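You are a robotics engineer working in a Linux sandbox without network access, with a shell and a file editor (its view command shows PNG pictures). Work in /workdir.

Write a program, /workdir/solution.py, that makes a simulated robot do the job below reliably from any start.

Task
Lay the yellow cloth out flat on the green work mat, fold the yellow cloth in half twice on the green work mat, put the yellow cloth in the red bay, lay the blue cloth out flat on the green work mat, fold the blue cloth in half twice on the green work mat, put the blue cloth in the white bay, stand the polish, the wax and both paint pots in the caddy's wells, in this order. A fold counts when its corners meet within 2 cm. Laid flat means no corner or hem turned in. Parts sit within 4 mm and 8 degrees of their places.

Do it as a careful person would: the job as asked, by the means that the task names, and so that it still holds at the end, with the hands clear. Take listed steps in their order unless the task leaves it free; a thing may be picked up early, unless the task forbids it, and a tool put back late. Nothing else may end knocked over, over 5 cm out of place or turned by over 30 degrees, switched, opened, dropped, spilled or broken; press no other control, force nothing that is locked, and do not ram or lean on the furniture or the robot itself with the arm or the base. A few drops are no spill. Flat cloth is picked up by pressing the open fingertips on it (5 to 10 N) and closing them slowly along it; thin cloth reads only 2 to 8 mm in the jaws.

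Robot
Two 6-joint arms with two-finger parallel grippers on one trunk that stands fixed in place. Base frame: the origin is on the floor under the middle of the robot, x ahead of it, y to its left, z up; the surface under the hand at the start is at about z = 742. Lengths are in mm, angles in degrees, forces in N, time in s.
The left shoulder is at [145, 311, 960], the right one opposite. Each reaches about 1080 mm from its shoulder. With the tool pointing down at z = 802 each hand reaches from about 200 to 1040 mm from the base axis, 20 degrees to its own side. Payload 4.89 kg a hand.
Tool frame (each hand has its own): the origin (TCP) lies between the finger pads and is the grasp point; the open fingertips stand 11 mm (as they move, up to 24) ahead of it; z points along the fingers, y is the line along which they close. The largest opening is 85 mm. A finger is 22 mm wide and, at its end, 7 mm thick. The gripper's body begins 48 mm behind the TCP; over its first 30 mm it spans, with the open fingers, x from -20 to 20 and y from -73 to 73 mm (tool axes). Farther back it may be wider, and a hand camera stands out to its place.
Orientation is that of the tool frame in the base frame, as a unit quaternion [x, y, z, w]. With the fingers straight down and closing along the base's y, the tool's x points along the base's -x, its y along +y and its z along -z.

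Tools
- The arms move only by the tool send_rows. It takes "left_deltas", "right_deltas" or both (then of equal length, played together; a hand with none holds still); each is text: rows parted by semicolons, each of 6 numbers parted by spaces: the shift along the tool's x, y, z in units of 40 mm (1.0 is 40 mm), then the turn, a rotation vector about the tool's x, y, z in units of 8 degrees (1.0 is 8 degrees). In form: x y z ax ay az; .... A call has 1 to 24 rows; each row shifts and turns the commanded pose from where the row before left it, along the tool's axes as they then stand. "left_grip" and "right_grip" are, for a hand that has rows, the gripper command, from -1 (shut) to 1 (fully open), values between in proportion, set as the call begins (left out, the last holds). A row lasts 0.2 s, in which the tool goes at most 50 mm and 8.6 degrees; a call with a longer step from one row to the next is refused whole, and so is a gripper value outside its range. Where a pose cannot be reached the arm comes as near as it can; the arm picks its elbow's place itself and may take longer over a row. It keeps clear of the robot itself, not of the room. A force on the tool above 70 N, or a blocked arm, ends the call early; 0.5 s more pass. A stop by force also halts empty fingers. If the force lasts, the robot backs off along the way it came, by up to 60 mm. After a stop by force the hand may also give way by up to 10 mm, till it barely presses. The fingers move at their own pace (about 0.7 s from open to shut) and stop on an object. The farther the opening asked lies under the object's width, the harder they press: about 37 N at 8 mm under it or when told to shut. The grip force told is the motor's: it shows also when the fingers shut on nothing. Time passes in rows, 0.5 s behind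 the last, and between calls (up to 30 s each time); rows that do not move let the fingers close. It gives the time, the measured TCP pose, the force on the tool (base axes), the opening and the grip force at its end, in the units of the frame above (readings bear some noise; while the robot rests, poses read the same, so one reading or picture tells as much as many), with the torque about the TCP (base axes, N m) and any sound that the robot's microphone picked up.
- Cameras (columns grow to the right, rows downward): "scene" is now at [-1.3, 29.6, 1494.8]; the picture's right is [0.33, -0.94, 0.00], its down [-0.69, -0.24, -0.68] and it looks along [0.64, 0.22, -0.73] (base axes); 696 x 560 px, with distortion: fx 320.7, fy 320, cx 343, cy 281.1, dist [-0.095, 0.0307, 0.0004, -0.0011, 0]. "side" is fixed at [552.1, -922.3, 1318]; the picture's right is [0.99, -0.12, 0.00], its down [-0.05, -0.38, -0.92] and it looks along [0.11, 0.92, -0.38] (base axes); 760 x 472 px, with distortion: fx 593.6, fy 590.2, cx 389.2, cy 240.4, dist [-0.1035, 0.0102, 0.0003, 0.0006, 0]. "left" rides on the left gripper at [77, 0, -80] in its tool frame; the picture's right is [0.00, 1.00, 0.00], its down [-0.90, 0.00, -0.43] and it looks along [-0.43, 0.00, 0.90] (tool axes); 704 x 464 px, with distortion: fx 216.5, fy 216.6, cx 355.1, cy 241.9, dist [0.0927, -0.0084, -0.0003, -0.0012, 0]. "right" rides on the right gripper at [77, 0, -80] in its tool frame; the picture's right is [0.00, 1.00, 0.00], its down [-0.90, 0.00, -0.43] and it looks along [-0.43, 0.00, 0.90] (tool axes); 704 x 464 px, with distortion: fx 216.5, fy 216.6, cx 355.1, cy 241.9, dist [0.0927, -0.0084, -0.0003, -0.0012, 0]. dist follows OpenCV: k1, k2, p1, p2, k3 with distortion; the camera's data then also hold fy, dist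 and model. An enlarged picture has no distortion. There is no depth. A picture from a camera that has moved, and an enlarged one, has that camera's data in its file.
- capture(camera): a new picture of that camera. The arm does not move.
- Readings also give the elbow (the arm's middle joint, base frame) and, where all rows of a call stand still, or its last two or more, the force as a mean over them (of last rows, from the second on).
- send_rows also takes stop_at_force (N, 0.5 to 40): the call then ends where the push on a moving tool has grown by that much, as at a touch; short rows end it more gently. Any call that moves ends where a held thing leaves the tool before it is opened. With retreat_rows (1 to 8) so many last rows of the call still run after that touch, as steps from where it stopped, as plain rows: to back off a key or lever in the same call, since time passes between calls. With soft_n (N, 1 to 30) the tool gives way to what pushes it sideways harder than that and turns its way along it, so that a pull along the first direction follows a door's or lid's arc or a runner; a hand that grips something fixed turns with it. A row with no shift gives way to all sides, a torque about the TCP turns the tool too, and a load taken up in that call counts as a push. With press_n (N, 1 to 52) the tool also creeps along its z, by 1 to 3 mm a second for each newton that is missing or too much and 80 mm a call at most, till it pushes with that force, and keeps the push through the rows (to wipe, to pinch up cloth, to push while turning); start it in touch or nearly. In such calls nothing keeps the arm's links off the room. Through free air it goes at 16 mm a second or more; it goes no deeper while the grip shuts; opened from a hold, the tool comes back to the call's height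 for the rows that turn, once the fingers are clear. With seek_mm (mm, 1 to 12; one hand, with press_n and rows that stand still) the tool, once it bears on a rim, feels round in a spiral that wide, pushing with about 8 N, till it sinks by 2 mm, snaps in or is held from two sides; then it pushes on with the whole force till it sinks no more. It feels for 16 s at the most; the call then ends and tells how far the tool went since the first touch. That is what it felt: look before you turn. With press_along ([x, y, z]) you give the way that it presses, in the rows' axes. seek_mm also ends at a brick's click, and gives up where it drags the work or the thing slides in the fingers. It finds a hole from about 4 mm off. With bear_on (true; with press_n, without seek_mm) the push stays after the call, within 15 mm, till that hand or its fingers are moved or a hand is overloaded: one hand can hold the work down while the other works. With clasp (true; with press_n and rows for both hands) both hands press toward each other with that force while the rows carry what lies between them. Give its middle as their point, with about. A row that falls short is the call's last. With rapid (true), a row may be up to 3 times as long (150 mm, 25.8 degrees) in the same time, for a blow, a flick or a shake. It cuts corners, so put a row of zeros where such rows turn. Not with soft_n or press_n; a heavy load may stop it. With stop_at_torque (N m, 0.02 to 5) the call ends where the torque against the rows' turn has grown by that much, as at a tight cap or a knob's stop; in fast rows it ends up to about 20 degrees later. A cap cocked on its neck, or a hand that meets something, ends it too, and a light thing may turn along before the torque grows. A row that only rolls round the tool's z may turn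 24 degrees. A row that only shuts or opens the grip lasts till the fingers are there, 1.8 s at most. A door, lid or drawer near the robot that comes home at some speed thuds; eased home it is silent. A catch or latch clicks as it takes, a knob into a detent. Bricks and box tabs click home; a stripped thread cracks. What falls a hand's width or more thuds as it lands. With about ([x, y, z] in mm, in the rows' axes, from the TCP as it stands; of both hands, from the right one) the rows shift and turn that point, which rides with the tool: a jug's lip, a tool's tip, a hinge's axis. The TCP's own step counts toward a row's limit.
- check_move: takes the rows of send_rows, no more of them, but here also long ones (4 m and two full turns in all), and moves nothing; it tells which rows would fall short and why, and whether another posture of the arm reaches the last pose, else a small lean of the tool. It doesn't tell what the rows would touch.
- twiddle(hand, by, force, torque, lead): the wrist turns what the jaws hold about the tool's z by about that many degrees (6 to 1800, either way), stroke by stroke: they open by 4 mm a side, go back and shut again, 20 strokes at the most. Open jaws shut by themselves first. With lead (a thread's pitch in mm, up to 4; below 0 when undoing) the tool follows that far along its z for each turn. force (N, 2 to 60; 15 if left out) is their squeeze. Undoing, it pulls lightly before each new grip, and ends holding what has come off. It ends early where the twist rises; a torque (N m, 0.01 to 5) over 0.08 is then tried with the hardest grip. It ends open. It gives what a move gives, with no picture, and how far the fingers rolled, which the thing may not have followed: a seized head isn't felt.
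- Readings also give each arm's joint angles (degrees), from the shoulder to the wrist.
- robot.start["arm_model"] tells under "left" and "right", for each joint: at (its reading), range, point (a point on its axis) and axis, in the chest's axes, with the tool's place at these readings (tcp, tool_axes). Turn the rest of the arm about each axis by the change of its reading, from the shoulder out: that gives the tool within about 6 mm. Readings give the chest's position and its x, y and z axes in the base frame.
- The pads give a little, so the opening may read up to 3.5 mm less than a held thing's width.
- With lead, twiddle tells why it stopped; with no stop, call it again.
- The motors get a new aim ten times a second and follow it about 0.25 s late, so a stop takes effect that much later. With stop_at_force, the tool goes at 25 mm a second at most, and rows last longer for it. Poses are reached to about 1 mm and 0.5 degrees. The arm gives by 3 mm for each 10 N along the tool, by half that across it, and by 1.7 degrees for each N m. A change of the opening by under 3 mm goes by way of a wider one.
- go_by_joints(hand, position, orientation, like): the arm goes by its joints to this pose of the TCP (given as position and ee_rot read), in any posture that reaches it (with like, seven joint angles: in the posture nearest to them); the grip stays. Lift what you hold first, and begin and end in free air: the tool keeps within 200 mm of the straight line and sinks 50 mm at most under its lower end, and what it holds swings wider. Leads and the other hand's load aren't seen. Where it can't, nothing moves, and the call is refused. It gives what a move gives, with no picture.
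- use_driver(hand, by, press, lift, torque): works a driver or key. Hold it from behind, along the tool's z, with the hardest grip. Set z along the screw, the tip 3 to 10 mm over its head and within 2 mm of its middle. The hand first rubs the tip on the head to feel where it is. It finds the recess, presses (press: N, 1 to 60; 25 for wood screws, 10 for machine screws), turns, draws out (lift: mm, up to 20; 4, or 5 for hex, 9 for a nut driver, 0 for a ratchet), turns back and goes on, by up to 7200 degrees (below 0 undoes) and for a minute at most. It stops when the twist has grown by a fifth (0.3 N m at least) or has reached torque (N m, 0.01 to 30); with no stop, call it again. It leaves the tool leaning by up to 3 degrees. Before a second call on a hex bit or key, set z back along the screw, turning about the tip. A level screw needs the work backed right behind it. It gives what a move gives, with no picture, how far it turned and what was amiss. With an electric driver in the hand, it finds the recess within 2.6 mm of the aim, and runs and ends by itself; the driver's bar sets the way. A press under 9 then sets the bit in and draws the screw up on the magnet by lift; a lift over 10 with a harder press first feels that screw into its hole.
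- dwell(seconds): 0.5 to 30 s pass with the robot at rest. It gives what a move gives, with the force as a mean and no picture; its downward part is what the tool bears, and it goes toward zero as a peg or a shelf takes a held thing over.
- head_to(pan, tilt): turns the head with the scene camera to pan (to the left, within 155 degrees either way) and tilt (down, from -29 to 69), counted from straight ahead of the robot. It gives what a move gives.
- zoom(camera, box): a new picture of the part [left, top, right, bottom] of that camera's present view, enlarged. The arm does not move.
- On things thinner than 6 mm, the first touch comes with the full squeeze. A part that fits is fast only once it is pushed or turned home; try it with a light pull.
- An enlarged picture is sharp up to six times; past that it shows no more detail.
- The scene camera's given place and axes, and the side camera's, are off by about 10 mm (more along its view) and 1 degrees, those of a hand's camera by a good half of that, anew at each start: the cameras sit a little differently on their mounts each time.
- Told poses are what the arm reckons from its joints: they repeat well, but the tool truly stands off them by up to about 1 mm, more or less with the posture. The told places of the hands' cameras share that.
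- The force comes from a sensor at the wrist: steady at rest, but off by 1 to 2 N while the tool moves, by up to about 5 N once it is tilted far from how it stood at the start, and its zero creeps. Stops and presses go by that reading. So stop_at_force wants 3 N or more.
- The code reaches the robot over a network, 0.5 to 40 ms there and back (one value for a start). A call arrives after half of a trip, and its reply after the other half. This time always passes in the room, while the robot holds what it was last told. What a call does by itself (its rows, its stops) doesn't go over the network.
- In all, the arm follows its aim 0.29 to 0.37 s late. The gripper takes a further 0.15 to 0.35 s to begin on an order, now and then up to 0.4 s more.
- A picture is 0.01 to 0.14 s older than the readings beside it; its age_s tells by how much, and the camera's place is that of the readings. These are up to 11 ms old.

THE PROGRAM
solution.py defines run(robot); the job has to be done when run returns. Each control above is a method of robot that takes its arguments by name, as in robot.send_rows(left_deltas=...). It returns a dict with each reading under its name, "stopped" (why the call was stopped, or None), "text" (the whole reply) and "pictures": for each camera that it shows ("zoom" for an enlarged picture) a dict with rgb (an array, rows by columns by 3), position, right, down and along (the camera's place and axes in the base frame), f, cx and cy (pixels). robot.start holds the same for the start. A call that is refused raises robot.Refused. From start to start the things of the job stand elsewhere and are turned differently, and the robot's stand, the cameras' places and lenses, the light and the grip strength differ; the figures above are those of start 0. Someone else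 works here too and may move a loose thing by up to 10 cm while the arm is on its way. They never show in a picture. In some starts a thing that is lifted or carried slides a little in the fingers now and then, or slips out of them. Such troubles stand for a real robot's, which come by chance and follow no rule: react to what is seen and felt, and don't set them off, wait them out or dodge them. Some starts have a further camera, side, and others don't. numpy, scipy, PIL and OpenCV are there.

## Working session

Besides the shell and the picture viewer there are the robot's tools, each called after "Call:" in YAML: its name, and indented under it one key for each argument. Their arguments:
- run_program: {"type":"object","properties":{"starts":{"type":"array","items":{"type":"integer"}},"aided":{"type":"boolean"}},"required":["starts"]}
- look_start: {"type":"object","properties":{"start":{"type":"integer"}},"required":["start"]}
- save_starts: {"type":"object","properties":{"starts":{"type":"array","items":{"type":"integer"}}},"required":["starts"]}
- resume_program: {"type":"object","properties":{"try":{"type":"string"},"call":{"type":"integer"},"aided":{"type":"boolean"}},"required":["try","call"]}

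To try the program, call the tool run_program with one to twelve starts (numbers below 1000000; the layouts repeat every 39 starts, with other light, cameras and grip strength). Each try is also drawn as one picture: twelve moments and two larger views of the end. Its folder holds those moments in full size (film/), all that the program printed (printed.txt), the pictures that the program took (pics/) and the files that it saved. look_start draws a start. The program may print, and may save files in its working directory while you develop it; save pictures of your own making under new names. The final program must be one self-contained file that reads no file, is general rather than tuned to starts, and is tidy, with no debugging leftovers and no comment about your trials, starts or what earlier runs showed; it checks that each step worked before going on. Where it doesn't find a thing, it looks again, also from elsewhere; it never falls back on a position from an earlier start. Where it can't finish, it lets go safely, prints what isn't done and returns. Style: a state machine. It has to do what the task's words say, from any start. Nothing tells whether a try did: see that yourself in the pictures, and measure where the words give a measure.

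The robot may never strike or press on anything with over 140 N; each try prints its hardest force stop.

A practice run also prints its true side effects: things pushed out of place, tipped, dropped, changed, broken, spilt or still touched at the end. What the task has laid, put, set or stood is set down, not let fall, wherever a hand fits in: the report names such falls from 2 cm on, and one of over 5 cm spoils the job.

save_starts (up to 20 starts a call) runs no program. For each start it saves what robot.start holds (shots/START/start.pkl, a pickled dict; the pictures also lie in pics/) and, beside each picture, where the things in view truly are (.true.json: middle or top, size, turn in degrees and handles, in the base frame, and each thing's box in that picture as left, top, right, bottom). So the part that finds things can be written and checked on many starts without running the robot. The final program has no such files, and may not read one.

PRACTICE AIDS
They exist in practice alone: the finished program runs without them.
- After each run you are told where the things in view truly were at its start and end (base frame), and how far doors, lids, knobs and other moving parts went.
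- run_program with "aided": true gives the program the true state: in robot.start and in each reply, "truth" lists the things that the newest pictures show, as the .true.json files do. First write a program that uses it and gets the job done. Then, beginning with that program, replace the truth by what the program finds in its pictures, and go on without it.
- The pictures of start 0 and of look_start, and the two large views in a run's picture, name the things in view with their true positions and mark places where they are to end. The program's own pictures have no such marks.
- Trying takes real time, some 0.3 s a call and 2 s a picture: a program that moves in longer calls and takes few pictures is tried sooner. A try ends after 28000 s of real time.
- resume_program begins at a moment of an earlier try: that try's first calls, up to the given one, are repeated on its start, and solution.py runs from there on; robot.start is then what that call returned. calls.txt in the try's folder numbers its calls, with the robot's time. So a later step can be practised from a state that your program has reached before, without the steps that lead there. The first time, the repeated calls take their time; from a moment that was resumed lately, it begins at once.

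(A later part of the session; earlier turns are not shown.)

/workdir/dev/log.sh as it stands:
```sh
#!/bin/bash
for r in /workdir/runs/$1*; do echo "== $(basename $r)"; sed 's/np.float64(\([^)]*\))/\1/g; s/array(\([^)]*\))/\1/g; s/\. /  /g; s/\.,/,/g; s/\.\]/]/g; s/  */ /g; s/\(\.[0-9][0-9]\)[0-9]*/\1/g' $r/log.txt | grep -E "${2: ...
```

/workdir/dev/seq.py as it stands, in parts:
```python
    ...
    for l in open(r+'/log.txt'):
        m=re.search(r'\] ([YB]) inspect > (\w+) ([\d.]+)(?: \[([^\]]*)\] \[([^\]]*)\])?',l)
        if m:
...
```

```bash
cd /workdir; dev/log.sh 073 '' 170 | grep -v 'shut\|pull\|drawn\|along\| e \[\| ins \| seen \|stow \[' | sed 's/inspect > //'
```

```text
== 073_start1
[60 85s] Y trail 0.21 T 0.22 
[75 121s] Y spread 0.42 T 0.4 
[92 165s] Y spread 0.77 T 0.74 
[117 218s] Y smooth 0.88 [228 260 225 238] [8 1 3 1] u3.0 T 0.83 [219 253 221 239 337 323]
[127 237s] Y stretch 1.00 [253 260 251 242] [8 3 5 2] u2.6 T 0.94 [247 253 249 241 358 342]
[137 256s] Y fold_once 1.02 [254 262 252 249] [5 4 4 1] u2.6 T 0.98 [249 256 251 248 357 352]
[158 285s] overweight [-3 5] [-5 -2]
[166 303s] strip [ 65 66 63 321 -62 314] [255 125] [10 4 2] T [ 9 14] [ 32 77 20 46 79 21 63 319 1 65 310 1]
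[171 313s] Y spread 0.52 T 0.48 
[186 354s] Y spread 0.39 T 0.38 
[204 396s] Y spread 0.53 T 0.51 
[213 416s] SHORT right [650 78.1 -3.5 119.4 0 0 ] [ 1.7 1.3 7 0.1 -0.1 -0.6]
[229 448s] Y spread 0.71 T 0.68 
[245 487s] Y smooth 0.95 [244 253 241 256] [1 6 6 3] u4.2 T 0.9 [238 252 242 241 353 335]
[255 506s] Y fold_once 1.00 [249 254 250 256] [2 3 5 2] u2.6 T 0.94 [249 251 248 245 358 344]
[270 530s] overweight [2 7] [-1 -1]
[278 548s] strip [ 77 63 76 318 -47 313] [255 123] [5 7 0] T [ 9 21] [ 72 313 1 77 306 2 76 62 20 74 78 34]
[283 557s] Y spread 0.52 T 0.49 
[297 598s] Y spread 0.44 T 0.42 
[323 653s] Y spread 0.84 T 0.79 
[339 692s] Y smooth 0.90 [226 263 225 250] [4 5 2 0] u2.9 T 0.85 [211 244 215 249 333 319]
[349 712s] Y turn_out 1.01 [248 257 251 253] [ 6 11 5 1] u2.9 T 0.95 [232 242 250 250 357 331]
[362 736s] Y turn_out 1.01 [252 259 251 253] [ 6 12 5 1] u2.8 T 0.96 [237 241 250 250 357 334]
[374 760s] Y turn_out 1.01 [252 257 250 252] [ 5 11 5 1] u2.8 T 0.96 [237 241 250 250 357 334]
[389 788s] Y spread 1.01 [252 257 250 253] [ 5 11 5 1] u2.9 T 0.96 [237 241 250 249 357 333]
[404 825s] Y smooth 0.91 [226 251 229 256] [8 2 1 4] u4.7 T 0.87 [192 243 213 246 329 305]
[414 844s] Y stretch 0.93 [228 253 230 255] [8 1 1 3] u5.2 T 0.89 [194 243 214 248 330 308]
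[424 861s] Y stretch 0.91 [225 253 225 258] [11 0 1 4] u5.3 T 0.87 [189 242 212 249 317 316]
[434 879s] Y stretch 0.92 [230 255 227 255] [7 2 0 4] u4.5 T 0.88 [193 243 212 250 332 305]
[445 898s] Y spread 0.89 [223 251 226 255] [11 0 1 3] u4.8 T 0.86 [184 242 216 242 314 314]
[465 938s] SHORT right [431.8 101.7 -4.6 77.7 0 0 ] [-2.6 -0.8 6.5 0.2 0.1 -0.1]
[466 940s] SETBACK spread the fingers missed the cloth ([416, 322, 24, -86, -0, 0], 29.7) ([429, 101, 2, 78, -0, 0], 1.7)
[469 945s] SHORT right [431.8 101.7 -4.6 77.7 0 0 ] [-2.5 -1 6.6 0.2 -0.3 0.1]
[472 950s] Y spread 0.87 [212 253 220 245] [2 1 1 2] u5.7 T 0.84 [185 232 211 243 309 309]
[488 988s] Y smooth 0.87 [208 251 210 251] [8 0 0 0] u8.7 T 0.83 [182 240 206 247 313 310]
[498 1007s] Y stretch 0.91 [224 254 223 252] [10 1 1 0] u5.3 T 0.88 [189 240 216 248 319 314]
[507 1023s] Y stretch 0.91 [228 256 222 253] [8 3 0 4] u5.3 T 0.86 [193 241 209 250 333 300]
[516 1040s] Y stretch 0.91 [229 255 228 255] [13 1 1 2] u4.2 T 0.86 [187 240 216 245 316 314]
[525 1057s] Y spread 0.92 [230 255 225 255] [9 4 0 3] u4.4 T 0.87 [193 242 213 245 332 301]
[549 1108s] Y smooth 0.83 T 0.79 
[560 1129s] Y stretch 0.83 T 0.79 
[571 1148s] Y stretch 0.76 T 0.73 
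[582 1167s] Y stretch 0.79 T 0.75 
[592 1185s] Y spread 0.77 T 0.74 
[611 1229s] Y smooth 0.80 T 0.76 
[622 1250s] Y stretch 0.91 [226 253 228 258] [ 1 11 2 3] u2.9 T 0.86 [188 239 216 240 316 311]
[631 1267s] Y stretch 0.90 [228 251 224 256] [4 7 3 1] u3.1 T 0.84 [191 240 209 242 330 295]
[639 1282s] Y stretch 0.93 [229 257 229 258] [ 1 12 1 4] u2.8 T 0.88 [190 243 216 242 320 312]
[649 1299s] Y spread 0.90 [228 253 227 254] [3 9 3 2] u3.1 T 0.87 [191 241 212 241 330 298]
== 073_start12
[60 88s] Y trail 0.33 T 0.32 
[73 121s] Y spread 0.65 T 0.61 
[91 165s] Y spread 0.52 T 0.5 
[109 208s] Y smooth 0.89 [228 263 198 253] [5 0 0 0] u6.0 T 0.83 [248 171 249 232 339 297]
[119 227s] Y stretch 1.00 [253 261 228 254] [5 2 0 0] u1.7 T 0.95 [247 220 250 251 354 330]
[130 246s] Y turn_out 1.02 [254 264 246 257] [4 2 9 0] u1.7 T 0.97 [249 229 253 251 354 341]
[141 268s] Y turn_out 1.03 [252 259 254 258] [ 4 0 16 0] u1.7 T 0.97 [243 231 255 251 354 339]
[141 268s] SETBACK turn_out a corner of the yellow cloth is out of reach ([573, 375, 331, 0, 0, -0], 84.7) ([ 426, -126, 201, 50, -0, 0], 85.3)
[143 269s] Y spread 1.03 [252 258 254 258] [ 5 0 16 0] u1.7 T 0.97 [243 231 255 251 354 339]
[160 309s] Y smooth 0.93 [230 254 232 262] [ 2 0 1 15] u2.9 T 0.89 [247 186 255 205 323 313]
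[174 334s] Y stretch 0.93 [231 255 233 260] [ 2 1 1 15] u2.4 T 0.89 [246 186 255 206 324 311]
[185 354s] Y stretch 0.93 [230 260 232 258] [ 4 0 3 14] u2.8 T 0.89 [245 187 257 204 333 301]
[198 377s] Y stretch 0.95 [232 262 233 263] [ 3 1 2 15] u2.3 T 0.9 [247 186 256 207 330 308]
[208 395s] Y spread 0.94 [231 261 231 260] [ 3 1 2 14] u2.6 T 0.9 [246 188 257 206 333 304]
[224 432s] Y spread 0.80 T 0.75 
[242 473s] Y spread 0.86 [247 233 248 226] [ 2 4 1 14] u14.6 T 0.83 [229 194 250 205 325 297]
[257 511s] Y spread 0.91 [243 229 246 231] [ 0 0 0 11] u3.4 T 0.87 [232 193 236 223 319 306]
[272 550s] Y spread 0.88 [236 229 244 235] [ 8 1 0 13] u2.7 T 0.84 [224 190 233 205 304 300]
[287 587s] Y smooth 0.91 [241 230 245 233] [ 3 1 2 13] u3.1 T 0.86 [228 194 233 209 316 296]
[297 606s] Y spread 0.93 [254 230 250 234] [ 3 1 2 13] u2.1 T 0.88 [233 194 252 205 322 305]
[314 648s] Y smooth 0.82 T 0.79 
[325 669s] Y stretch 0.94 [232 253 232 256] [ 1 2 14 1] u1.8 T 0.89 [240 188 253 209 322 311]
[336 688s] Y stretch 0.91 [231 255 234 260] [ 3 4 15 4] u2.1 T 0.86 [237 190 253 203 327 300]
[346 706s] Y stretch 0.95 [235 256 232 261] [ 3 2 14 2] u2.0 T 0.9 [241 189 256 205 323 311]
[357 726s] Y spread 0.92 [235 258 231 257] [ 3 5 14 3] u2.0 T 0.87 [242 187 252 205 327 302]
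[372 761s] Y smooth 0.80 T 0.76 
[383 782s] Y stretch 0.81 T 0.77 
[393 800s] Y stretch 0.80 T 0.75 
[402 816s] Y spread 0.73 T 0.7 
[421 851s] SETBACK spread the fingers missed the cloth ([434, 453, 3, -92, -0, -0], 2.4) ([428, 260, 26, 73, 0, 0], 30.3)
[427 861s] Y spread 0.72 T 0.69 
[450 915s] Y spread 0.82 T 0.77 
[468 958s] Y spread 0.84 T 0.8 
[486 1000s] Y smooth 0.87 [222 232 245 238] [16 2 5 5] u9.3 T 0.82 [215 186 229 204 310 280]
[496 1019s] Y stretch 0.91 [240 232 254 235] [15 2 4 4] u4.1 T 0.86 [232 185 242 203 316 295]
[506 1037s] Y spread 0.89 [244 229 248 233] [14 1 3 4] u3.9 T 0.85 [233 187 241 201 308 304]
[522 1077s] Y smooth 0.88 [235 231 247 232] [12 4 3 4] u5.0 T 0.83 [226 189 233 199 307 294]
[534 1099s] Y stretch 0.91 [246 232 255 231] [12 3 3 4] u3.5 T 0.87 [235 187 240 200 315 297]
[546 1120s] Y stretch 0.92 [248 234 255 232] [10 3 3 3] u3.7 T 0.88 [239 189 242 202 325 293]
[556 1137s] Y stretch 0.92 [251 232 256 233] [12 3 1 4] u3.3 T 0.89 [239 190 247 202 318 307]
[567 1156s] Y spread 0.92 [252 233 257 231] [11 4 0 3] u3.4 T 0.87 [241 189 249 204 329 298]
[590 1210s] Y spread 0.80 T 0.76 
[607 1249s] Y smooth 0.83 T 0.79 
[617 1268s] Y spread 0.92 [242 235 253 229] [ 0 15 3 5] u2.9 T 0.87 [234 189 252 202 326 297]
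== 073_start22
[60 88s] Y trail 0.21 T 0.21 
[73 120s] Y spread 0.37 T 0.35 
[89 156s] Y spread 0.47 T 0.45 
[107 199s] Y spread 0.48 T 0.45 
[128 248s] Y smooth 0.96 [231 254 238 244] [0 5 4 2] u5.1 T 0.9 [240 245 221 247 343 331]
[138 268s] Y stretch 0.99 [238 254 250 250] [3 3 4 4] u3.2 T 0.94 [251 247 228 249 347 342]
[148 287s] Y fold_once 1.01 [245 258 253 253] [6 4 3 5] u3.0 T 0.96 [254 248 231 253 348 349]
[162 310s] overweight [ -8 -23] [ 2 -5]
[170 328s] strip [ 64 60 80 315 -45 315] [256 125] [9 4 3] T [ 5 29] [ 81 309 2 79 313 1 36 75 14 62 62 16]
[175 338s] Y spread 0.51 T 0.47 
[191 380s] Y spread 0.51 T 0.49 
[207 415s] Y spread 0.47 T 0.46 
[226 456s] Y spread 0.70 T 0.67 
[242 496s] Y spread 0.84 T 0.8 
[260 536s] Y spread 0.88 [228 233 232 248] [ 3 2 0 31] u8.8 T 0.84 [220 244 207 210 343 275]
[275 574s] Y smooth 0.91 [244 250 218 249] [8 2 1 4] u11.9 T 0.87 [240 249 199 233 346 304]
[286 596s] Y turn_out 1.00 [251 252 245 252] [ 3 3 1 10] u3.4 T 0.94 [251 250 233 228 358 321]
[298 620s] Y turn_out 1.01 [250 252 249 254] [ 3 3 2 14] u2.9 T 0.95 [250 250 228 229 358 316]
[310 645s] Y turn_out 1.01 [250 251 250 254] [ 3 2 2 15] u2.9 T 0.95 [250 250 228 229 358 316]
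[323 672s] Y spread 1.01 [250 252 250 254] [ 3 3 3 14] u3.0 T 0.95 [250 250 228 230 358 317]
[340 712s] Y smooth 0.91 [227 255 226 252] [ 1 3 13 4] u24.0 T 0.86 [199 247 184 230 326 283]
[352 735s] Y stretch 0.93 [229 255 226 255] [ 1 3 13 4] u24.6 T 0.88 [202 249 184 230 327 286]
[364 756s] Y stretch 0.91 [230 255 224 255] [ 2 2 17 3] u24.2 T 0.86 [202 249 177 228 314 295]
[373 773s] Y stretch 0.92 [229 257 227 256] [ 0 4 15 3] u24.7 T 0.88 [202 251 183 231 330 285]
[383 791s] Y spread 0.91 [230 256 225 252] [ 1 2 18 1] u23.8 T 0.86 [203 251 177 229 315 297]
[398 830s] Y spread 0.76 T 0.72 
[416 872s] Y smooth 0.82 T 0.76 
[428 895s] Y stretch 0.91 [226 255 225 251] [ 3 2 2 20] u2.6 T 0.86 [200 247 174 230 320 284]
[440 916s] Y stretch 0.88 [223 252 225 253] [ 1 3 1 26] u2.9 T 0.84 [196 246 170 227 312 284]
[452 938s] Y stretch 0.88 [221 256 228 251] [ 4 1 4 19] u4.4 T 0.83 [193 250 176 229 329 273]
[464 959s] Y spread 0.86 [221 250 227 254] [ 2 4 1 28] u2.8 T 0.82 [192 245 169 224 308 282]
[480 1000s] Y smooth 0.87 [216 255 216 243] [ 4 3 2 13] u6.8 T 0.82 [186 248 170 233 313 284]
[489 1018s] Y stretch 0.89 [226 257 221 247] [ 1 5 2 14] u3.3 T 0.84 [198 250 175 229 316 289]
[500 1038s] Y stretch 0.87 [223 254 221 252] [ 3 2 4 13] u5.0 T 0.84 [194 252 175 231 329 275]
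[509 1055s] Y stretch 0.88 [220 250 225 254] [ 1 4 0 20] u3.1 T 0.84 [193 246 172 233 310 292]
[519 1073s] Y spread 0.88 [228 251 224 257] [ 3 2 3 17] u5.0 T 0.84 [199 248 172 236 331 276]
[535 1112s] Y smooth 0.82 T 0.78 
[545 1132s] Y stretch 0.82 T 0.77 
[556 1152s] Y stretch 0.78 T 0.74 
[566 1170s] Y spread 0.78 T 0.74 
[584 1214s] Y smooth 0.95 [224 254 239 258] [2 0 4 7] u2.9 T 0.9 [223 247 235 242 337 332]
[595 1236s] Y fold_once 1.01 [249 252 247 257] [3 4 2 5] u2.7 T 0.97 [249 248 240 242 355 336]
[609 1256s] overweight [ 1 -7] [-3 2]
[617 1275s] strip [ 74 58 76 315 -47 314] [257 124] [7 5 1] T [17 57] [ 73 63 22 25 94 16 74 310 5 68 301 18]
[622 1285s] Y spread 0.52 T 0.47 
== 073_start37
[58 90s] Y trail 0.28 T 0.28 
[74 127s] Y spread 0.36 T 0.36 
[94 176s] Y spread 0.48 T 0.46 
[112 219s] Y spread 0.77 T 0.73 
[130 263s] Y smooth 0.90 [225 249 225 256] [0 2 5 0] u3.7 T 0.86 [246 219 250 218 333 329]
[140 283s] Y fold_once 1.02 [254 252 256 258] [3 4 6 3] u3.8 T 0.98 [248 255 253 251 359 354]
[156 309s] overweight [-16 -4] [ 4 -1]
[164 328s] strip [ 75 59 84 310 -44 315] [251 128] [4 5 1] T [4 9] [ 79 310 1 75 65 27 71 58 23 81 306 1]
[168 340s] flat -198 60 76 2.0 18
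[177 363s] Y check_square > put_away 0.27 [135 133 125 129] [2 3 3 5] u3.7 T 0.27 [11 1 16 4 12 15]
[190 386s] loop 774 -3.65 8.4 8.1
[196 402s] Y check_bay > check_bay 0.25 [117 129 137 131] [ 8 0 12 2] u3.8 T 0.26 [ 2 19 16 1 17 3]
[196 402s] bay ([-71.1, -72.1], [64 , 59.1])
[209 424s] SETBACK trail the fingers missed the cloth ([673, -6, 28, -74, -0, 1], 29.7) ([ 428, -272, 199, 50, 0, 0], 85.1)
[213 430s] Y spread 0.26 T 0.25 
[225 466s] Y spread 0.34 T 0.33 
[240 497s] SHORT left [718.6 318.4 -2.2 -42.6 0 0 ] [3.9 0.7 6.6 0 0.6 0.5]
[241 499s] SETBACK spread the fingers missed the cloth ([720, 318, 25, -43, 0, 0], 30.0) ([763, 107, 2, 137, -0, -0], 2.0)
[247 510s] Y spread 0.34 T 0.33 
[263 550s] Y spread 0.30 T 0.29 
[281 592s] Y spread 0.32 T 0.31 
[298 635s] Y spread 0.76 T 0.71 
[315 678s] Y spread 0.88 [219 227 229 248] [0 0 0 2] u4.0 T 0.82 [200 217 251 232 301 332]
[331 718s] Y spread 0.95 [246 224 246 244] [2 3 0 4] u11.3 T 0.9 [206 240 253 245 314 352]
[349 762s] Y smooth 0.89 [223 231 226 250] [0 0 0 2] u3.9 T 0.85 [200 226 255 235 305 340]
[361 784s] Y spread 0.98 [254 226 248 253] [1 3 0 3] u4.1 T 0.94 [204 253 254 248 320 357]
[377 824s] Y spread 0.87 [229 225 225 260] [6 3 0 2] u5.2 T 0.83 [206 229 254 220 302 338]
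[396 869s] Y smooth 0.90 [225 231 226 258] [3 0 0 2] u3.8 T 0.86 [200 229 255 235 306 341]
[407 890s] Y spread 0.99 [255 227 247 258] [3 3 0 2] u4.3 T 0.95 [205 254 256 249 321 359]
[422 925s] Y spread 0.89 [230 225 225 262] [9 2 0 2] u5.6 T 0.85 [205 226 256 222 301 338]
[437 964s] Y spread 0.95 [246 225 236 259] [2 3 0 2] u5.9 T 0.9 [200 249 257 247 319 353]
[454 1001s] Y spread 0.93 [244 230 241 259] [6 3 5 4] u13.4 T 0.88 [210 245 250 223 299 353]
[471 1043s] Y spread 0.90 [219 230 229 260] [2 0 5 2] u4.0 T 0.84 [204 225 256 216 298 337]
[485 1080s] Y smooth 0.88 [226 234 225 260] [5 2 3 2] u4.8 T 0.85 [226 225 255 196 299 337]
[494 1099s] Y stretch 0.98 [252 231 242 259] [2 3 6 1] u4.4 T 0.93 [219 253 256 219 308 357]
[503 1116s] Y spread 0.94 [248 223 239 255] [3 2 2 0] u4.2 T 0.9 [214 248 252 219 315 343]
[519 1156s] Y smooth 0.94 [248 232 231 258] [2 3 9 1] u5.5 T 0.89 [201 248 258 216 294 351]
[529 1176s] Y stretch 0.98 [254 235 245 259] [2 3 9 2] u4.1 T 0.93 [214 254 258 224 310 357]
[540 1196s] Y stretch 0.97 [248 230 250 256] [2 2 8 1] u3.9 T 0.92 [215 248 253 224 312 350]
[550 1214s] Y spread 0.96 [245 229 251 256] [3 1 8 2] u4.2 T 0.92 [215 245 253 223 312 348]
[565 1250s] Y smooth 0.87 [226 235 228 259] [4 3 7 3] u4.8 T 0.83 [217 225 254 196 293 336]
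[581 1279s] Y stretch 0.97 [252 233 241 259] [3 4 5 2] u4.6 T 0.93 [215 255 256 218 307 356]
[590 1296s] Y spread 0.94 [246 223 241 254] [3 2 2 1] u4.2 T 0.89 [211 248 252 219 313 342]
== 073_start5
[60 88s] Y trail 0.29 T 0.29 
[71 121s] Y spread 0.39 T 0.39 
[87 163s] Y spread 0.80 T 0.76 
[107 210s] Y spread 0.74 T 0.7 
[124 252s] Y spread 0.74 T 0.69 
[142 295s] Y smooth 0.92 [223 253 245 254] [4 0 4 4] u12.2 T 0.88 [251 241 251 225 349 336]
[152 314s] Y fold_once 1.02 [251 255 249 252] [3 0 5 1] u2.8 T 0.97 [252 247 253 252 356 354]
[167 339s] overweight [15 -4] [0 4]
[175 357s] strip [ 76 72 78 316 -48 315] [244 125] [0 3 1] T [3 4] [ 80 72 30 77 313 1 76 317 1 78 74 29]
[179 364s] flat 15 61 89 2.0 30
[187 385s] Y check_square > put_away 0.26 [133 131 131 131] [ 2 4 4 10] u3.5 T 0.26 [11 4 9 5 10 8]
[199 405s] TEXT ['stopped in row 1 (right hand): the held thing left the tool; the commanded pose is now the measured one']
[201 409s] loop 703 -4.73 11.0 3.6
[207 425s] Y check_bay > check_bay 0.25 [125 125 123 127] [1 1 2 2] u3.1 T 0.26 [7 2 4 5 5 4]
[207 425s] bay ([-66.9, -65 ], [62.9, 65.9])
[209 428s] B trail 0.31 T 0.28 
[223 467s] B spread 0.44 T 0.43 
[240 509s] B spread 0.54 T 0.52 
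[258 549s] B smooth 0.91 [224 253 242 242] [2 0 3 4] u4.6 T 0.87 [230 249 238 238 355 320]
[269 570s] B fold_once 0.99 [251 252 249 244] [1 2 2 4] u2.6 T 0.93 [253 250 247 242 362 339]
[283 592s] overweight [19 -2] [ 1 -6]
[291 611s] strip [ 75 62 81 316 -48 312] [253 129] [8 4 2] T [15 39] [ 34 79 19 71 66 21 80 314 1 75 300 1]
[295 618s] flat 15 60 79 1.7 29
[303 638s] B check_square > trail 0.27 [130 140 129 126] [1 7 5 4] u3.3 T 0.26 [21 5 19 23 20 24]
[319 679s] B spread 0.58 T 0.56 
[335 718s] B spread 0.47 T 0.45 
[353 760s] B spread 0.75 T 0.72 
[370 801s] B smooth 0.81 T 0.76 
[381 822s] B stretch 0.89 [225 257 221 248] [1 3 3 1] u2.7 T 0.86 [200 248 196 249 326 309]
[393 844s] B stretch 0.91 [228 260 223 253] [0 5 2 3] u2.6 T 0.87 [202 251 199 253 318 326]
[405 865s] B stretch 0.89 [227 255 226 253] [2 2 4 0] u3.3 T 0.85 [201 248 200 253 331 310]
[416 885s] B spread 0.91 [229 260 226 254] [1 5 3 2] u2.6 T 0.88 [202 251 199 254 320 326]
[431 919s] B smooth 0.81 T 0.79 
[442 940s] B stretch 0.91 [224 260 226 250] [0 3 3 1] u2.8 T 0.88 [198 251 200 251 320 321]
[453 960s] B stretch 0.90 [224 259 229 251] [4 2 5 2] u3.0 T 0.85 [197 251 200 250 329 310]
[467 984s] B stretch 0.91 [225 256 228 257] [2 4 3 2] u2.6 T 0.87 [198 249 201 255 317 327]
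[478 1004s] B spread 0.91 [227 258 230 255] [3 2 4 1] u2.9 T 0.88 [200 252 202 255 329 317]
[494 1044s] B spread 0.73 T 0.7 
[513 1088s] B spread 0.72 T 0.69 
[530 1129s] B spread 0.72 T 0.66 
[548 1172s] B spread 0.71 T 0.68 
[566 1214s] B spread 0.72 T 0.66 
[583 1255s] B spread 0.71 T 0.68 
[600 1296s] B spread 0.72 T 0.66 
== 073_start7
[50 74s] Y trail 0.28 T 0.28 
[68 110s] Y spread 0.37 T 0.37 
[86 152s] Y spread 0.57 T 0.54 
[101 192s] Y spread 0.34 T 0.32 
[118 233s] Y spread 0.80 T 0.76 
[138 278s] Y smooth 0.91 [223 252 232 251] [ 0 1 23 0] u2.4 T 0.85 [233 228 247 221 347 309]
[149 298s] Y spread 1.00 [255 254 251 250] [ 4 3 27 4] u2.4 T 0.96 [229 223 250 253 357 316]
[164 338s] Y smooth 0.95 [251 253 243 259] [ 8 25 4 6] u5.2 T 0.91 [227 230 246 247 350 320]
[175 358s] Y spread 1.02 [256 254 251 258] [ 4 29 3 3] u2.4 T 0.97 [228 228 253 254 357 322]
[190 396s] Y smooth 0.95 [255 255 239 258] [ 8 26 3 3] u5.8 T 0.92 [231 232 242 248 353 320]
[198 412s] Y spread 1.02 [255 254 250 257] [ 3 28 4 1] u2.4 T 0.97 [229 228 252 254 359 320]
[216 454s] Y smooth 0.94 [235 254 229 252] [11 0 0 2] u2.3 T 0.89 [244 230 245 224 349 317]
[224 470s] Y turn_out 1.04 [255 254 259 252] [12 4 5 3] u2.2 T 0.97 [246 239 253 252 360 340]
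[233 489s] Y fold_once 1.05 [255 257 259 255] [7 4 6 2] u2.3 T 0.98 [251 245 253 253 359 349]
[248 511s] overweight [-12 -2] [-2 0]
[256 529s] strip [122 70 122 313 -4 316] [243 127] [1 1 1] T [ 4 14] [121 314 3 113 74 27 119 76 39 118 311 4]
[260 541s] flat -190 107 87 2.0 29
[268 562s] Y check_square > put_away 0.27 [134 134 134 131] [ 2 3 12 6] u2.8 T 0.26 [ 8 8 16 4 13 11]
[278 579s] TEXT ['stopped in row 1 (right hand): the held thing left the tool; the commanded pose is now the measured one']
[280 582s] loop 582 -2.33 6.0 3.6
[286 599s] Y check_bay > check_bay 0.25 [123 123 127 130] [3 0 6 3] u3.0 T 0.26 [10 8 8 3 8 8]
[286 599s] bay ([-65, -66], [64.1, 64.1])
[288 603s] B trail 0.26 T 0.26 
[302 638s] B spread 0.31 T 0.3 
[327 693s] B smooth 0.90 [223 256 222 252] [0 4 3 1] u2.4 T 0.86 [252 223 249 223 341 330]
[338 714s] B fold_once 1.02 [254 255 254 252] [2 3 2 2] u2.4 T 0.97 [252 254 251 252 361 353]
[352 736s] overweight [-8 -2] [3 1]
[360 754s] strip [126 66 126 314 -2 314] [248 128] [6 2 1] T [5 5] [125 313 1 120 65 22 120 62 18 122 309 1]
[364 765s] flat -190 111 83 2.0 33
[372 787s] B check_square > put_away 0.27 [133 131 126 126] [2 3 3 3] u2.9 T 0.26 [ 9 5 10 4 8 11]
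[383 804s] loop 579 -1.80 9.5 9.9
[389 820s] B check_bay > check_bay 0.27 [125 143 145 122] [ 1 2 20 2] u4.0 T 0.27 [ 8 33 26 4 27 7]
[389 820s] bay ([-66 , -68.1], [74.1, 68.9])
[404 860s] B spread 0.37 T 0.36 
[424 904s] B spread 0.44 T 0.41 
[440 942s] B spread 0.42 T 0.4 
[459 986s] B spread 0.49 T 0.48 
[466 1000s] TEXT ['stopped in row 1 (left hand): the force on the tool passed its limit at 70 N (the readings are from after the stop); the commanded pose is now the meas
[466 1000s] SETBACK spread stopped in row 1 (left hand): the force on the tool passed its limit at 70 N (the readings ([344, 317, 2, -50, -0, 0], 0.0) ([468, 142, 2, 122,
[472 1011s] B spread 0.50 T 0.49 
[488 1049s] SETBACK spread the fingers missed the cloth ([343, 318, 27, -42, -0, 0], 30.0) ([470, 139, 2, 128, -0, -0], 2.0)
[494 1060s] B spread 0.50 T 0.48 
[502 1075s] TEXT ['stopped in row 1 (left hand): the force on the tool passed its limit at 70 N (the readings are from after the stop); the commanded pose is now the meas
[502 1075s] SETBACK spread stopped in row 1 (left hand): the force on the tool passed its limit at 70 N (the readings ([344, 321, 2, -45, -0, 0], 0.0) ([470, 139, 2, 133,
[508 1086s] B spread 0.50 T 0.48 
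[524 1121s] B smooth 0.92 [218 259 229 250] [3 0 0 3] u2.5 T 0.86 [243 227 255 220 334 335]
[534 1140s] B fold_once 1.03 [252 258 252 253] [3 1 5 2] u2.1 T 0.98 [251 250 255 245 352 356]
[548 1162s] overweight [-7 0] [1 4]
[556 1180s] strip [119 64 122 315 -5 315] [251 127] [3 3 1] T [ 1 28] [115 67 30 121 313 3 121 313 2 89 70 21]
[560 1191s] flat -190 104 81 2.3 27
[568 1213s] B check_square > trail 0.27 [133 140 125 129] [2 4 9 2] u2.8 T 0.26 [25 1 30 24 25 29]
[579 1246s] B spread 0.70 T 0.66 
[597 1289s] B spread 0.72 T 0.68 
```

```bash
cd /workdir; ls; wc -l src/*.py dev/*.py | tail -80; cat src/a_core.py
```

```text
dev
pics
runs
shots
solution.py
src
start0
   342 src/a_core.py
   111 src/b_survey.py
   101 src/c_things.py
   101 src/d_outline.py
   257 src/e_bench.py
   449 src/f_cloth.py
   208 src/g_job.py
    15 dev/corners.py
    13 dev/cstat.py
    72 dev/dbg.py
    23 dev/e1.py
    15 dev/e10.py
    26 dev/e11.py
    19 dev/e12.py
    22 dev/e13.py
    21 dev/e14.py
    16 dev/e15.py
    20 dev/e16.py
    19 dev/e17.py
    25 dev/e18.py
    14 dev/e19.py
    20 dev/e2.py
    13 dev/e20.py
    31 dev/e21.py
    27 dev/e22.py
     7 dev/e23.py
    25 dev/e24.py
    22 dev/e25.py
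    15 dev/e26.py
    25 dev/e27.py
    26 dev/e28.py
    36 dev/e29.py
    26 dev/e3.py
    15 dev/e30.py
     8 dev/e31.py
    16 dev/e32.py
    29 dev/e33.py
    39 dev/e34.py
    18 dev/e35.py
    18 dev/e36.py
    17 dev/e37.py
     8 dev/e38.py
     8 dev/e39.py
    22 dev/e4.py
    19 dev/e40.py
    29 dev/e41.py
    21 dev/e5.py
    13 dev/e6.py
    15 dev/e7.py
    31 dev/e8.py
    12 dev/e9.py
    13 dev/ear.py
     6 dev/ed.py
    15 dev/kin.py
     5 dev/ld.py
    70 dev/lib0.py
   110 dev/lib1.py
     9 dev/lib2.py
    19 dev/lib3.py
    57 dev/lib4.py
    18 dev/looks.py
     2 dev/main.py
    18 dev/mock.py
    15 dev/montage.py
    11 dev/own.py
    15 dev/pick.py
    18 dev/res.py
     9 dev/seq.py
    29 dev/sol.py
    13 dev/squares.py
    22 dev/story.py
    14 dev/tab.py
    17 dev/tab2.py
     7 dev/tagged.py
    13 dev/vis.py
  3025 total
import itertools
from collections import namedtuple
from contextlib import suppress

import cv2
import numpy as np
from scipy.ndimage import gaussian_filter1d, maximum_filter1d
from scipy.optimize import least_squares
from scipy.spatial.transform import Rotation

LEFT, RIGHT = "left", "right"
HANDS = (LEFT, RIGHT)
MAT_Z = 742.0
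MAT_HALF = np.array([227.0, 309.0])
WALL_OFFSET = 545.0             # from the mat's middle to the wall on its left
WORK_FAR = 198.0                # the cloths need the mat up to so far behind its middle
TIP = 24.0                      # the shut fingertips' lead over the TCP
CLEAR = 115.0                   # fingertips so high pass over all that stands on the table
SQUARE = np.array([[-1.0, -1.0], [1.0, -1.0], [1.0, 1.0], [-1.0, 1.0]])


# ---------------------------------------------------------------- geometry

def norm(v):
    return float(np.linalg.norm(v))


def unit(v):
    return np.asarray(v, float) / max(norm(v), 1e-9)


def bearing(v):
    return float(np.degrees(np.arctan2(v[1], v[0])))


def heading(degrees):
    return np.array([np.cos(np.radians(degrees)), np.sin(np.radians(degrees))])


def across(v):
    """The plane vector turned by a quarter turn to the left."""
    return np.array([-v[1], v[0]])


def wrap(degrees, period=360.0):
    return (degrees + period / 2) % period - period / 2


def turned(points, degrees):
    x = heading(degrees)
    return np.asarray(points, float) @ np.array([x, across(x)])


def gap_to_segment(points, a, b):
    points = np.asarray(points, float)
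    share = np.clip((points - a) @ (b - a) / max(norm(b - a) ** 2, 1e-9), 0, 1)
    return np.linalg.norm(points - a - share[..., None] * (b - a), axis=-1)


def at_height(points, height):
    """Plane points as points in space, so high over the mat."""
    points = np.asarray(points, float)
    z = np.broadcast_to(MAT_Z + height, points.shape[:-1])
    return np.concatenate([points, z[..., None]], axis=-1)


def pose(xy, height, yaw=0.0, pitch=0.0, roll=0.0):
    """A hand's pose: the place of the shut fingertips, their height over the mat, and angles.

    At yaw 0 the fingers close along y and the camera is on the robot's side. Pitch swings the
    fingertips forward about the closing line, roll swings them to the left along it.
    """
    return np.array([xy[0], xy[1], height, yaw, pitch, roll], float)


def raised(p, by):
    return p + np.array([0, 0, by, 0, 0, 0])


def shifted(p, by):
    return p + np.array([by[0], by[1], 0, 0, 0, 0])


RIGHT_REST = pose([400, -400], 200, 60)
DOWNWARD = np.diag([-1.0, 1.0, -1.0])
HAND_BALLS = np.array([[0, 0, 8, 25], [0, 0, -30, 48], [0, 0, -70, 62], [0, 0, -130, 48], [0, 0, -185, 50],
                       [0, 0, -242, 65], [77, 0, -80, 35]], float)      # in the tool's axes, with radius


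def tool_frame(p):
    """The TCP and the tool's axes for a pose."""
    axes = Rotation.from_euler("ZYX", [p[3], -p[4], p[5]], degrees=True).as_matrix() @ DOWNWARD
    return at_height(p[:2], p[2]) - TIP * axes[:, 2], axes


def tilted(p, lean):
    """The pose with the fingertips swung toward a plane direction, by its length in degrees."""
    turn = Rotation.from_rotvec([lean[1], -lean[0], 0], degrees=True).as_matrix()
    yaw, nod, roll = Rotation.from_matrix(turn @ tool_frame(p)[1] @ DOWNWARD).as_euler("ZYX", degrees=True)
    return pose(p, p[2], p[3] + wrap(yaw - p[3]), -nod, roll)


def arm_shape(hand, p):
    """The arm's azimuth, its stretch from shoulder to wrist, and the wrist housing's outer and inner end."""
    side = 1 if hand == LEFT else -1
    shoulder = np.array([60.0, 420.0 * side, 960.0])
    tcp, axes = tool_frame(p)
    wrist = tcp - 242 * axes[:, 2] - shoulder
    azimuth = bearing(wrist) + side * np.degrees(np.arcsin(134 / max(norm(wrist[:2]), 134)))
    lateral = np.append(heading(azimuth + 90), 0)
    housing = wrist + 134 * side * lateral - 100 * unit(np.cross(axes[:, 2], lateral))
    return azimuth, norm(housing), shoulder + housing, shoulder + housing - 134 * side * lateral


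def hand_gap(poses):
    """The room between the two hands, each taken as a chain of balls."""
    chains = []
    for hand, p in poses.items():
        tcp, axes = tool_frame(p)
        chains.append(np.vstack([tcp + HAND_BALLS[:, :3] @ axes.T, *arm_shape(hand, p)[2:]]))
    radii = np.append(HAND_BALLS[:, 3], [65, 55])
    return (np.linalg.norm(chains[0][:, None] - chains[1], axis=-1) - radii[:, None] - radii).min()


# ---------------------------------------------------------------- the arms

class Setback(Exception):
    """A step did not come off; the job goes on from a fresh look."""


class Slipped(Setback):
    """What a hand held has left it."""


class Arms:
    """Moves the hands through poses and keeps the newest readings."""

    def __init__(self, robot):
        self.robot = robot
        self.readings = dict(robot.start)
        self.aims = {hand: self.pose(hand) for hand in HANDS}
        self.wall_y = np.inf

    def width(self, hand):
        return self.readings[hand + "_width"]

    def force(self, hand):
        """The force on the hand; as a mean, where the last call ended at rest."""
        return np.array(self.readings.get(hand + "_mean force", self.readings[hand + "_wrist_force"]), float)

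    def pose(self, hand):
        axes = Rotation.from_quat(self.readings[hand + "_ee_rot"]).as_matrix()
        tips = np.array(self.readings[hand + "_position"]) + TIP * axes[:, 2]
        yaw, nod, roll = Rotation.from_matrix(axes @ DOWNWARD).as_euler("ZYX", degrees=True)
        p = pose(tips, tips[2] - MAT_Z, yaw, -nod, roll)
        azimuth = arm_shape(hand, p)[0]
        p[3] = azimuth + wrap(yaw - azimuth)
        return p

    def reaches(self, hand, p):
        """Whether the arm gets to the pose, with wrist, fingers and camera clear of the wall."""
        azimuth, stretch, housing, _ = arm_shape(hand, p)
        tcp, axes = tool_frame(p)
        outermost = max(housing[1] + 75, (tcp + axes @ [90, 0, -90])[1] + 40,
                        (tcp - 242 * axes[:, 2])[1] + 70, tcp[1] + 80)
        untwisted = np.cross(axes[:, 2], np.append(heading(azimuth - 90), 0))
        twist = p[3] - azimuth + wrap(bearing(untwisted @ axes) - p[3] + azimuth)
        return 150 < stretch < 805 and abs(twist) < 170 and outermost < self.wall_y

    def leaned(self, hand, p):
        """The pose, with the tool leaning as far from or toward the arm's base as reach needs."""
        radial = np.r_[0, 0, 0, 0, heading(arm_shape(hand, p)[0] - p[3])]
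        for lean in sorted(range(-44, 45, 4), key=abs):
            if self.reaches(hand, p + lean * radial):
                return p + lean * radial
        return None

    def pitched(self, hand, poses, most=32):
        """The poses with the least common pitch that brings them all within reach."""
        for pitch in sorted(range(-most, most + 1, 4), key=abs):
            tried = [p + [0, 0, 0, 0, pitch, 0] for p in poses]
            if all(self.reaches(hand, p) for p in tried):
                return tried
        return None

    def follow(self, stations, step=45.0, opening=None, rest=1, **options):
        """Takes the hands through stations ({hand: pose}, optionally with its own "step").

        Returns why the robot stopped early, if that was asked for; other stops are setbacks.
        """
        hands = [h for h in HANDS if any(h in station for station in stations)]
        tracks = {h: [self.aims[h]] for h in hands}
        for station in stations:
            ends = {h: (tracks[h][-1], station.get(h, tracks[h][-1])) for h in hands}
            count = max(max(norm(b[:3] - a[:3]) / station.get("step", step),
                            np.abs(b[3:] - a[3:]).sum() / 8.4) for a, b in ends.values())
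            for h, (a, b) in ends.items():
                tracks[h].extend(np.linspace(a, b, int(np.ceil(count)) + 1)[1:])
        tracks = {h: track + [track[-1]] * rest for h, track in tracks.items()}
        for first in range(0, len(tracks[hands[0]]) - 1, 24):
            why = self._send({h: track[first:first + 25] for h, track in tracks.items()}, opening, options)
            if why and "as was asked" in why:
                return why
            if why:
                raise (Slipped if "left the tool" in why else Setback)(why)
        return None

    def move(self, hand, *poses, **options):
        return self.follow([{hand: p} for p in poses], **options)

    def travel(self, goals, opening=None, rest=1):
        """Takes hands up, over the things on the table and down to their goals ({hand: pose})."""
        def aloft(hand, p):
            high = raised(p, max(CLEAR - p[2], 0))
            leaned = self.leaned(hand, high)
            return high if leaned is None else leaned

        self.follow([{h: aloft(h, self.aims[h]) for h in goals},
                     {h: aloft(h, p) for h, p in goals.items()}, goals], opening=opening, rest=rest)

    def stay(self, hands, rows=1, opening=None, **options):
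        """Holds still, while the fingers move or the tool presses."""
        return self.follow([{h: self.aims[h] for h in hands}], opening=opening, rest=rows, **options)

    def withdraw(self, hands, opening=30.0):
        """Opens the fingers, draws them back along themselves and lifts them."""
        self.stay(hands, 3, opening=opening)
        back = {h: self.aims[h] - np.r_[tool_frame(self.aims[h])[1][:, 2] * 30, 0, 0, 0] for h in hands}
        self.follow([back, {h: raised(p, 25) for h, p in back.items()}], step=15, rest=0)

    def feel(self, hand, goal, step, force):
        """Moves till the goal or a touch that a second try confirms; tells whether it touched."""
        touch = None
        while self.move(hand, goal, step=step, stop_at_force=force):
            if touch is not None and norm(self.pose(hand)[:3] - goal[:3]) > norm(touch - goal[:3]) - 1.5:
                return True
            touch = self.pose(hand)[:3]
        return False

    @staticmethod
    def _deltas(tracks):
        texts = {}
        for hand, track in tracks.items():
            frames = [tool_frame(p) for p in track]
            rows = [np.r_[axes.T @ (to - tcp) / 40,
                          Rotation.from_matrix(axes.T @ to_axes).as_rotvec(degrees=True) / 8]
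                    for (tcp, axes), (to, to_axes) in zip(frames, frames[1:])]
            texts[hand + "_deltas"] = "; ".join(" ".join(f"{v:.4f}" for v in row) for row in rows)
        return texts

    def _send(self, tracks, opening, options):
        call = {**self._deltas(tracks), **options}
        if opening is not None:
            call.update({hand + "_grip": float(np.clip(opening / 42.5 - 1, -1, 1)) for hand in tracks})
        reply = self.robot.send_rows(**call)
        self.readings = reply
        self.aims.update({hand: track[-1] for hand, track in tracks.items()})
        short = max(norm(self.pose(hand)[:3] - self.aims[hand][:3]) for hand in tracks)
        for hand in HANDS:
            reached = self.pose(hand)
            if hand in tracks and not reply["stopped"] and norm(reached - self.aims[hand]) > 7: DBG('   SHORT', hand, self.aims[hand], reached - self.aims[hand])
            if reply["stopped"] or norm(reached - self.aims[hand]) > 3.5 + 0.6 * norm(self.force(hand)):
                self.aims[hand] = reached
        return reply["stopped"] or ("an arm fell short of its aim" if short > 20 else None)


# ---------------------------------------------------------------- pictures

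class View:
    """A picture with its camera; mount corrects the told place and axes (mm, degrees)."""

    def __init__(self, picture, mount=np.zeros(6)):
        self.picture = picture
        told = np.column_stack([picture["right"], picture["down"], picture["along"]])
        self.place = np.asarray(picture["position"]) + told @ mount[:3]
        self.axes = told @ Rotation.from_rotvec(mount[3:], degrees=True).as_matrix()
        self.focal = np.array([picture["f"], picture.get("fy", picture["f"])])
        self.centre = np.array([picture["cx"], picture["cy"]])
        self.dist = np.asarray(picture.get("dist", np.zeros(5)), float)
        self.rgb = np.ascontiguousarray(picture["rgb"])
        self.size = np.array(self.rgb.shape[1::-1])

    def _distort(self, ideal):
        k1, k2, p1, p2, k3 = self.dist
        x, y = ideal[..., 0], ideal[..., 1]
        r2 = np.minimum(x * x + y * y, 5.0)
        gain = 1 + r2 * (k1 + r2 * (k2 + r2 * k3))
        return np.stack([x * gain + 2 * p1 * x * y + p2 * (r2 + 2 * x * x),
                         y * gain + 2 * p2 * x * y + p1 * (r2 + 2 * y * y)], axis=-1)

    def pixels(self, points):
        local = (np.asarray(points, float) - self.place) @ self.axes
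        ideal = np.clip(local[..., :2] / np.maximum(local[..., 2:], 1e-3), -20, 20)
        return self._distort(ideal) * self.focal + self.centre

    def ground(self, pixels, height=0.0):
        """Where the pixels' rays meet the level so high over the mat."""
        seen = (np.asarray(pixels, float) - self.centre) / self.focal
        ideal = seen.copy()
        for _ in range(12 if self.dist.any() else 0):
            ideal += 0.8 * (seen - self._distort(ideal))
        rays = ideal @ self.axes[:, :2].T + self.axes[:, 2]
        drop = np.minimum(rays[..., 2:], -1e-3)
        return self.place[:2] + rays[..., :2] * (MAT_Z + height - self.place[2]) / drop

    def shows(self, points):
        """Which of the points lie within the picture."""
        uv = self.pixels(points)
        return ((uv > 2) & (uv < self.size - 3)).all(axis=-1)

    def sample(self, points, image=None, outside=0):
        """The picture's values (or those of an image like it) at a 2-D array of points."""
        uv = self.pixels(points).astype(np.float32)
        return cv2.remap(self.rgb if image is None else image, uv[..., 0], uv[..., 1],
                         cv2.INTER_LINEAR, borderValue=outside)


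class Eye:
    """The left hand's camera."""

    def __init__(self, arms):
        self.arms = arms
        self.mount = np.zeros(6)
        self.lens = arms.robot.capture(camera=LEFT)["pictures"][LEFT]
        tcp, axes = tool_frame(arms.pose(LEFT))
        self.seat = {name: axes.T @ self.lens[name] for name in ("right", "down", "along")}
        self.offset = axes.T @ (self.lens["position"] - tcp)

    def whole(self):
        return View(self.arms.robot.capture(camera=LEFT)["pictures"][LEFT], self.mount)

    def enlarged(self, centre, half, height=0.0):
        """An enlarged picture of the level square round the centre."""
        tcp, axes = tool_frame(self.arms.pose(LEFT))
        camera = {**self.lens, **{name: axes @ v for name, v in self.seat.items()},
                  "position": tcp + axes @ self.offset}
        view = View(camera, self.mount)
        pixels = view.pixels(at_height(centre + half * SQUARE, height))
        low = np.clip(pixels.min(axis=0), 0, view.size - 40)
        high = np.clip(pixels.max(axis=0), low + 40, view.size)
        reply = self.arms.robot.zoom(camera=LEFT, box=[int(v) for v in (*low, *high)])
        return View(reply["pictures"]["zoom"], self.mount)
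```

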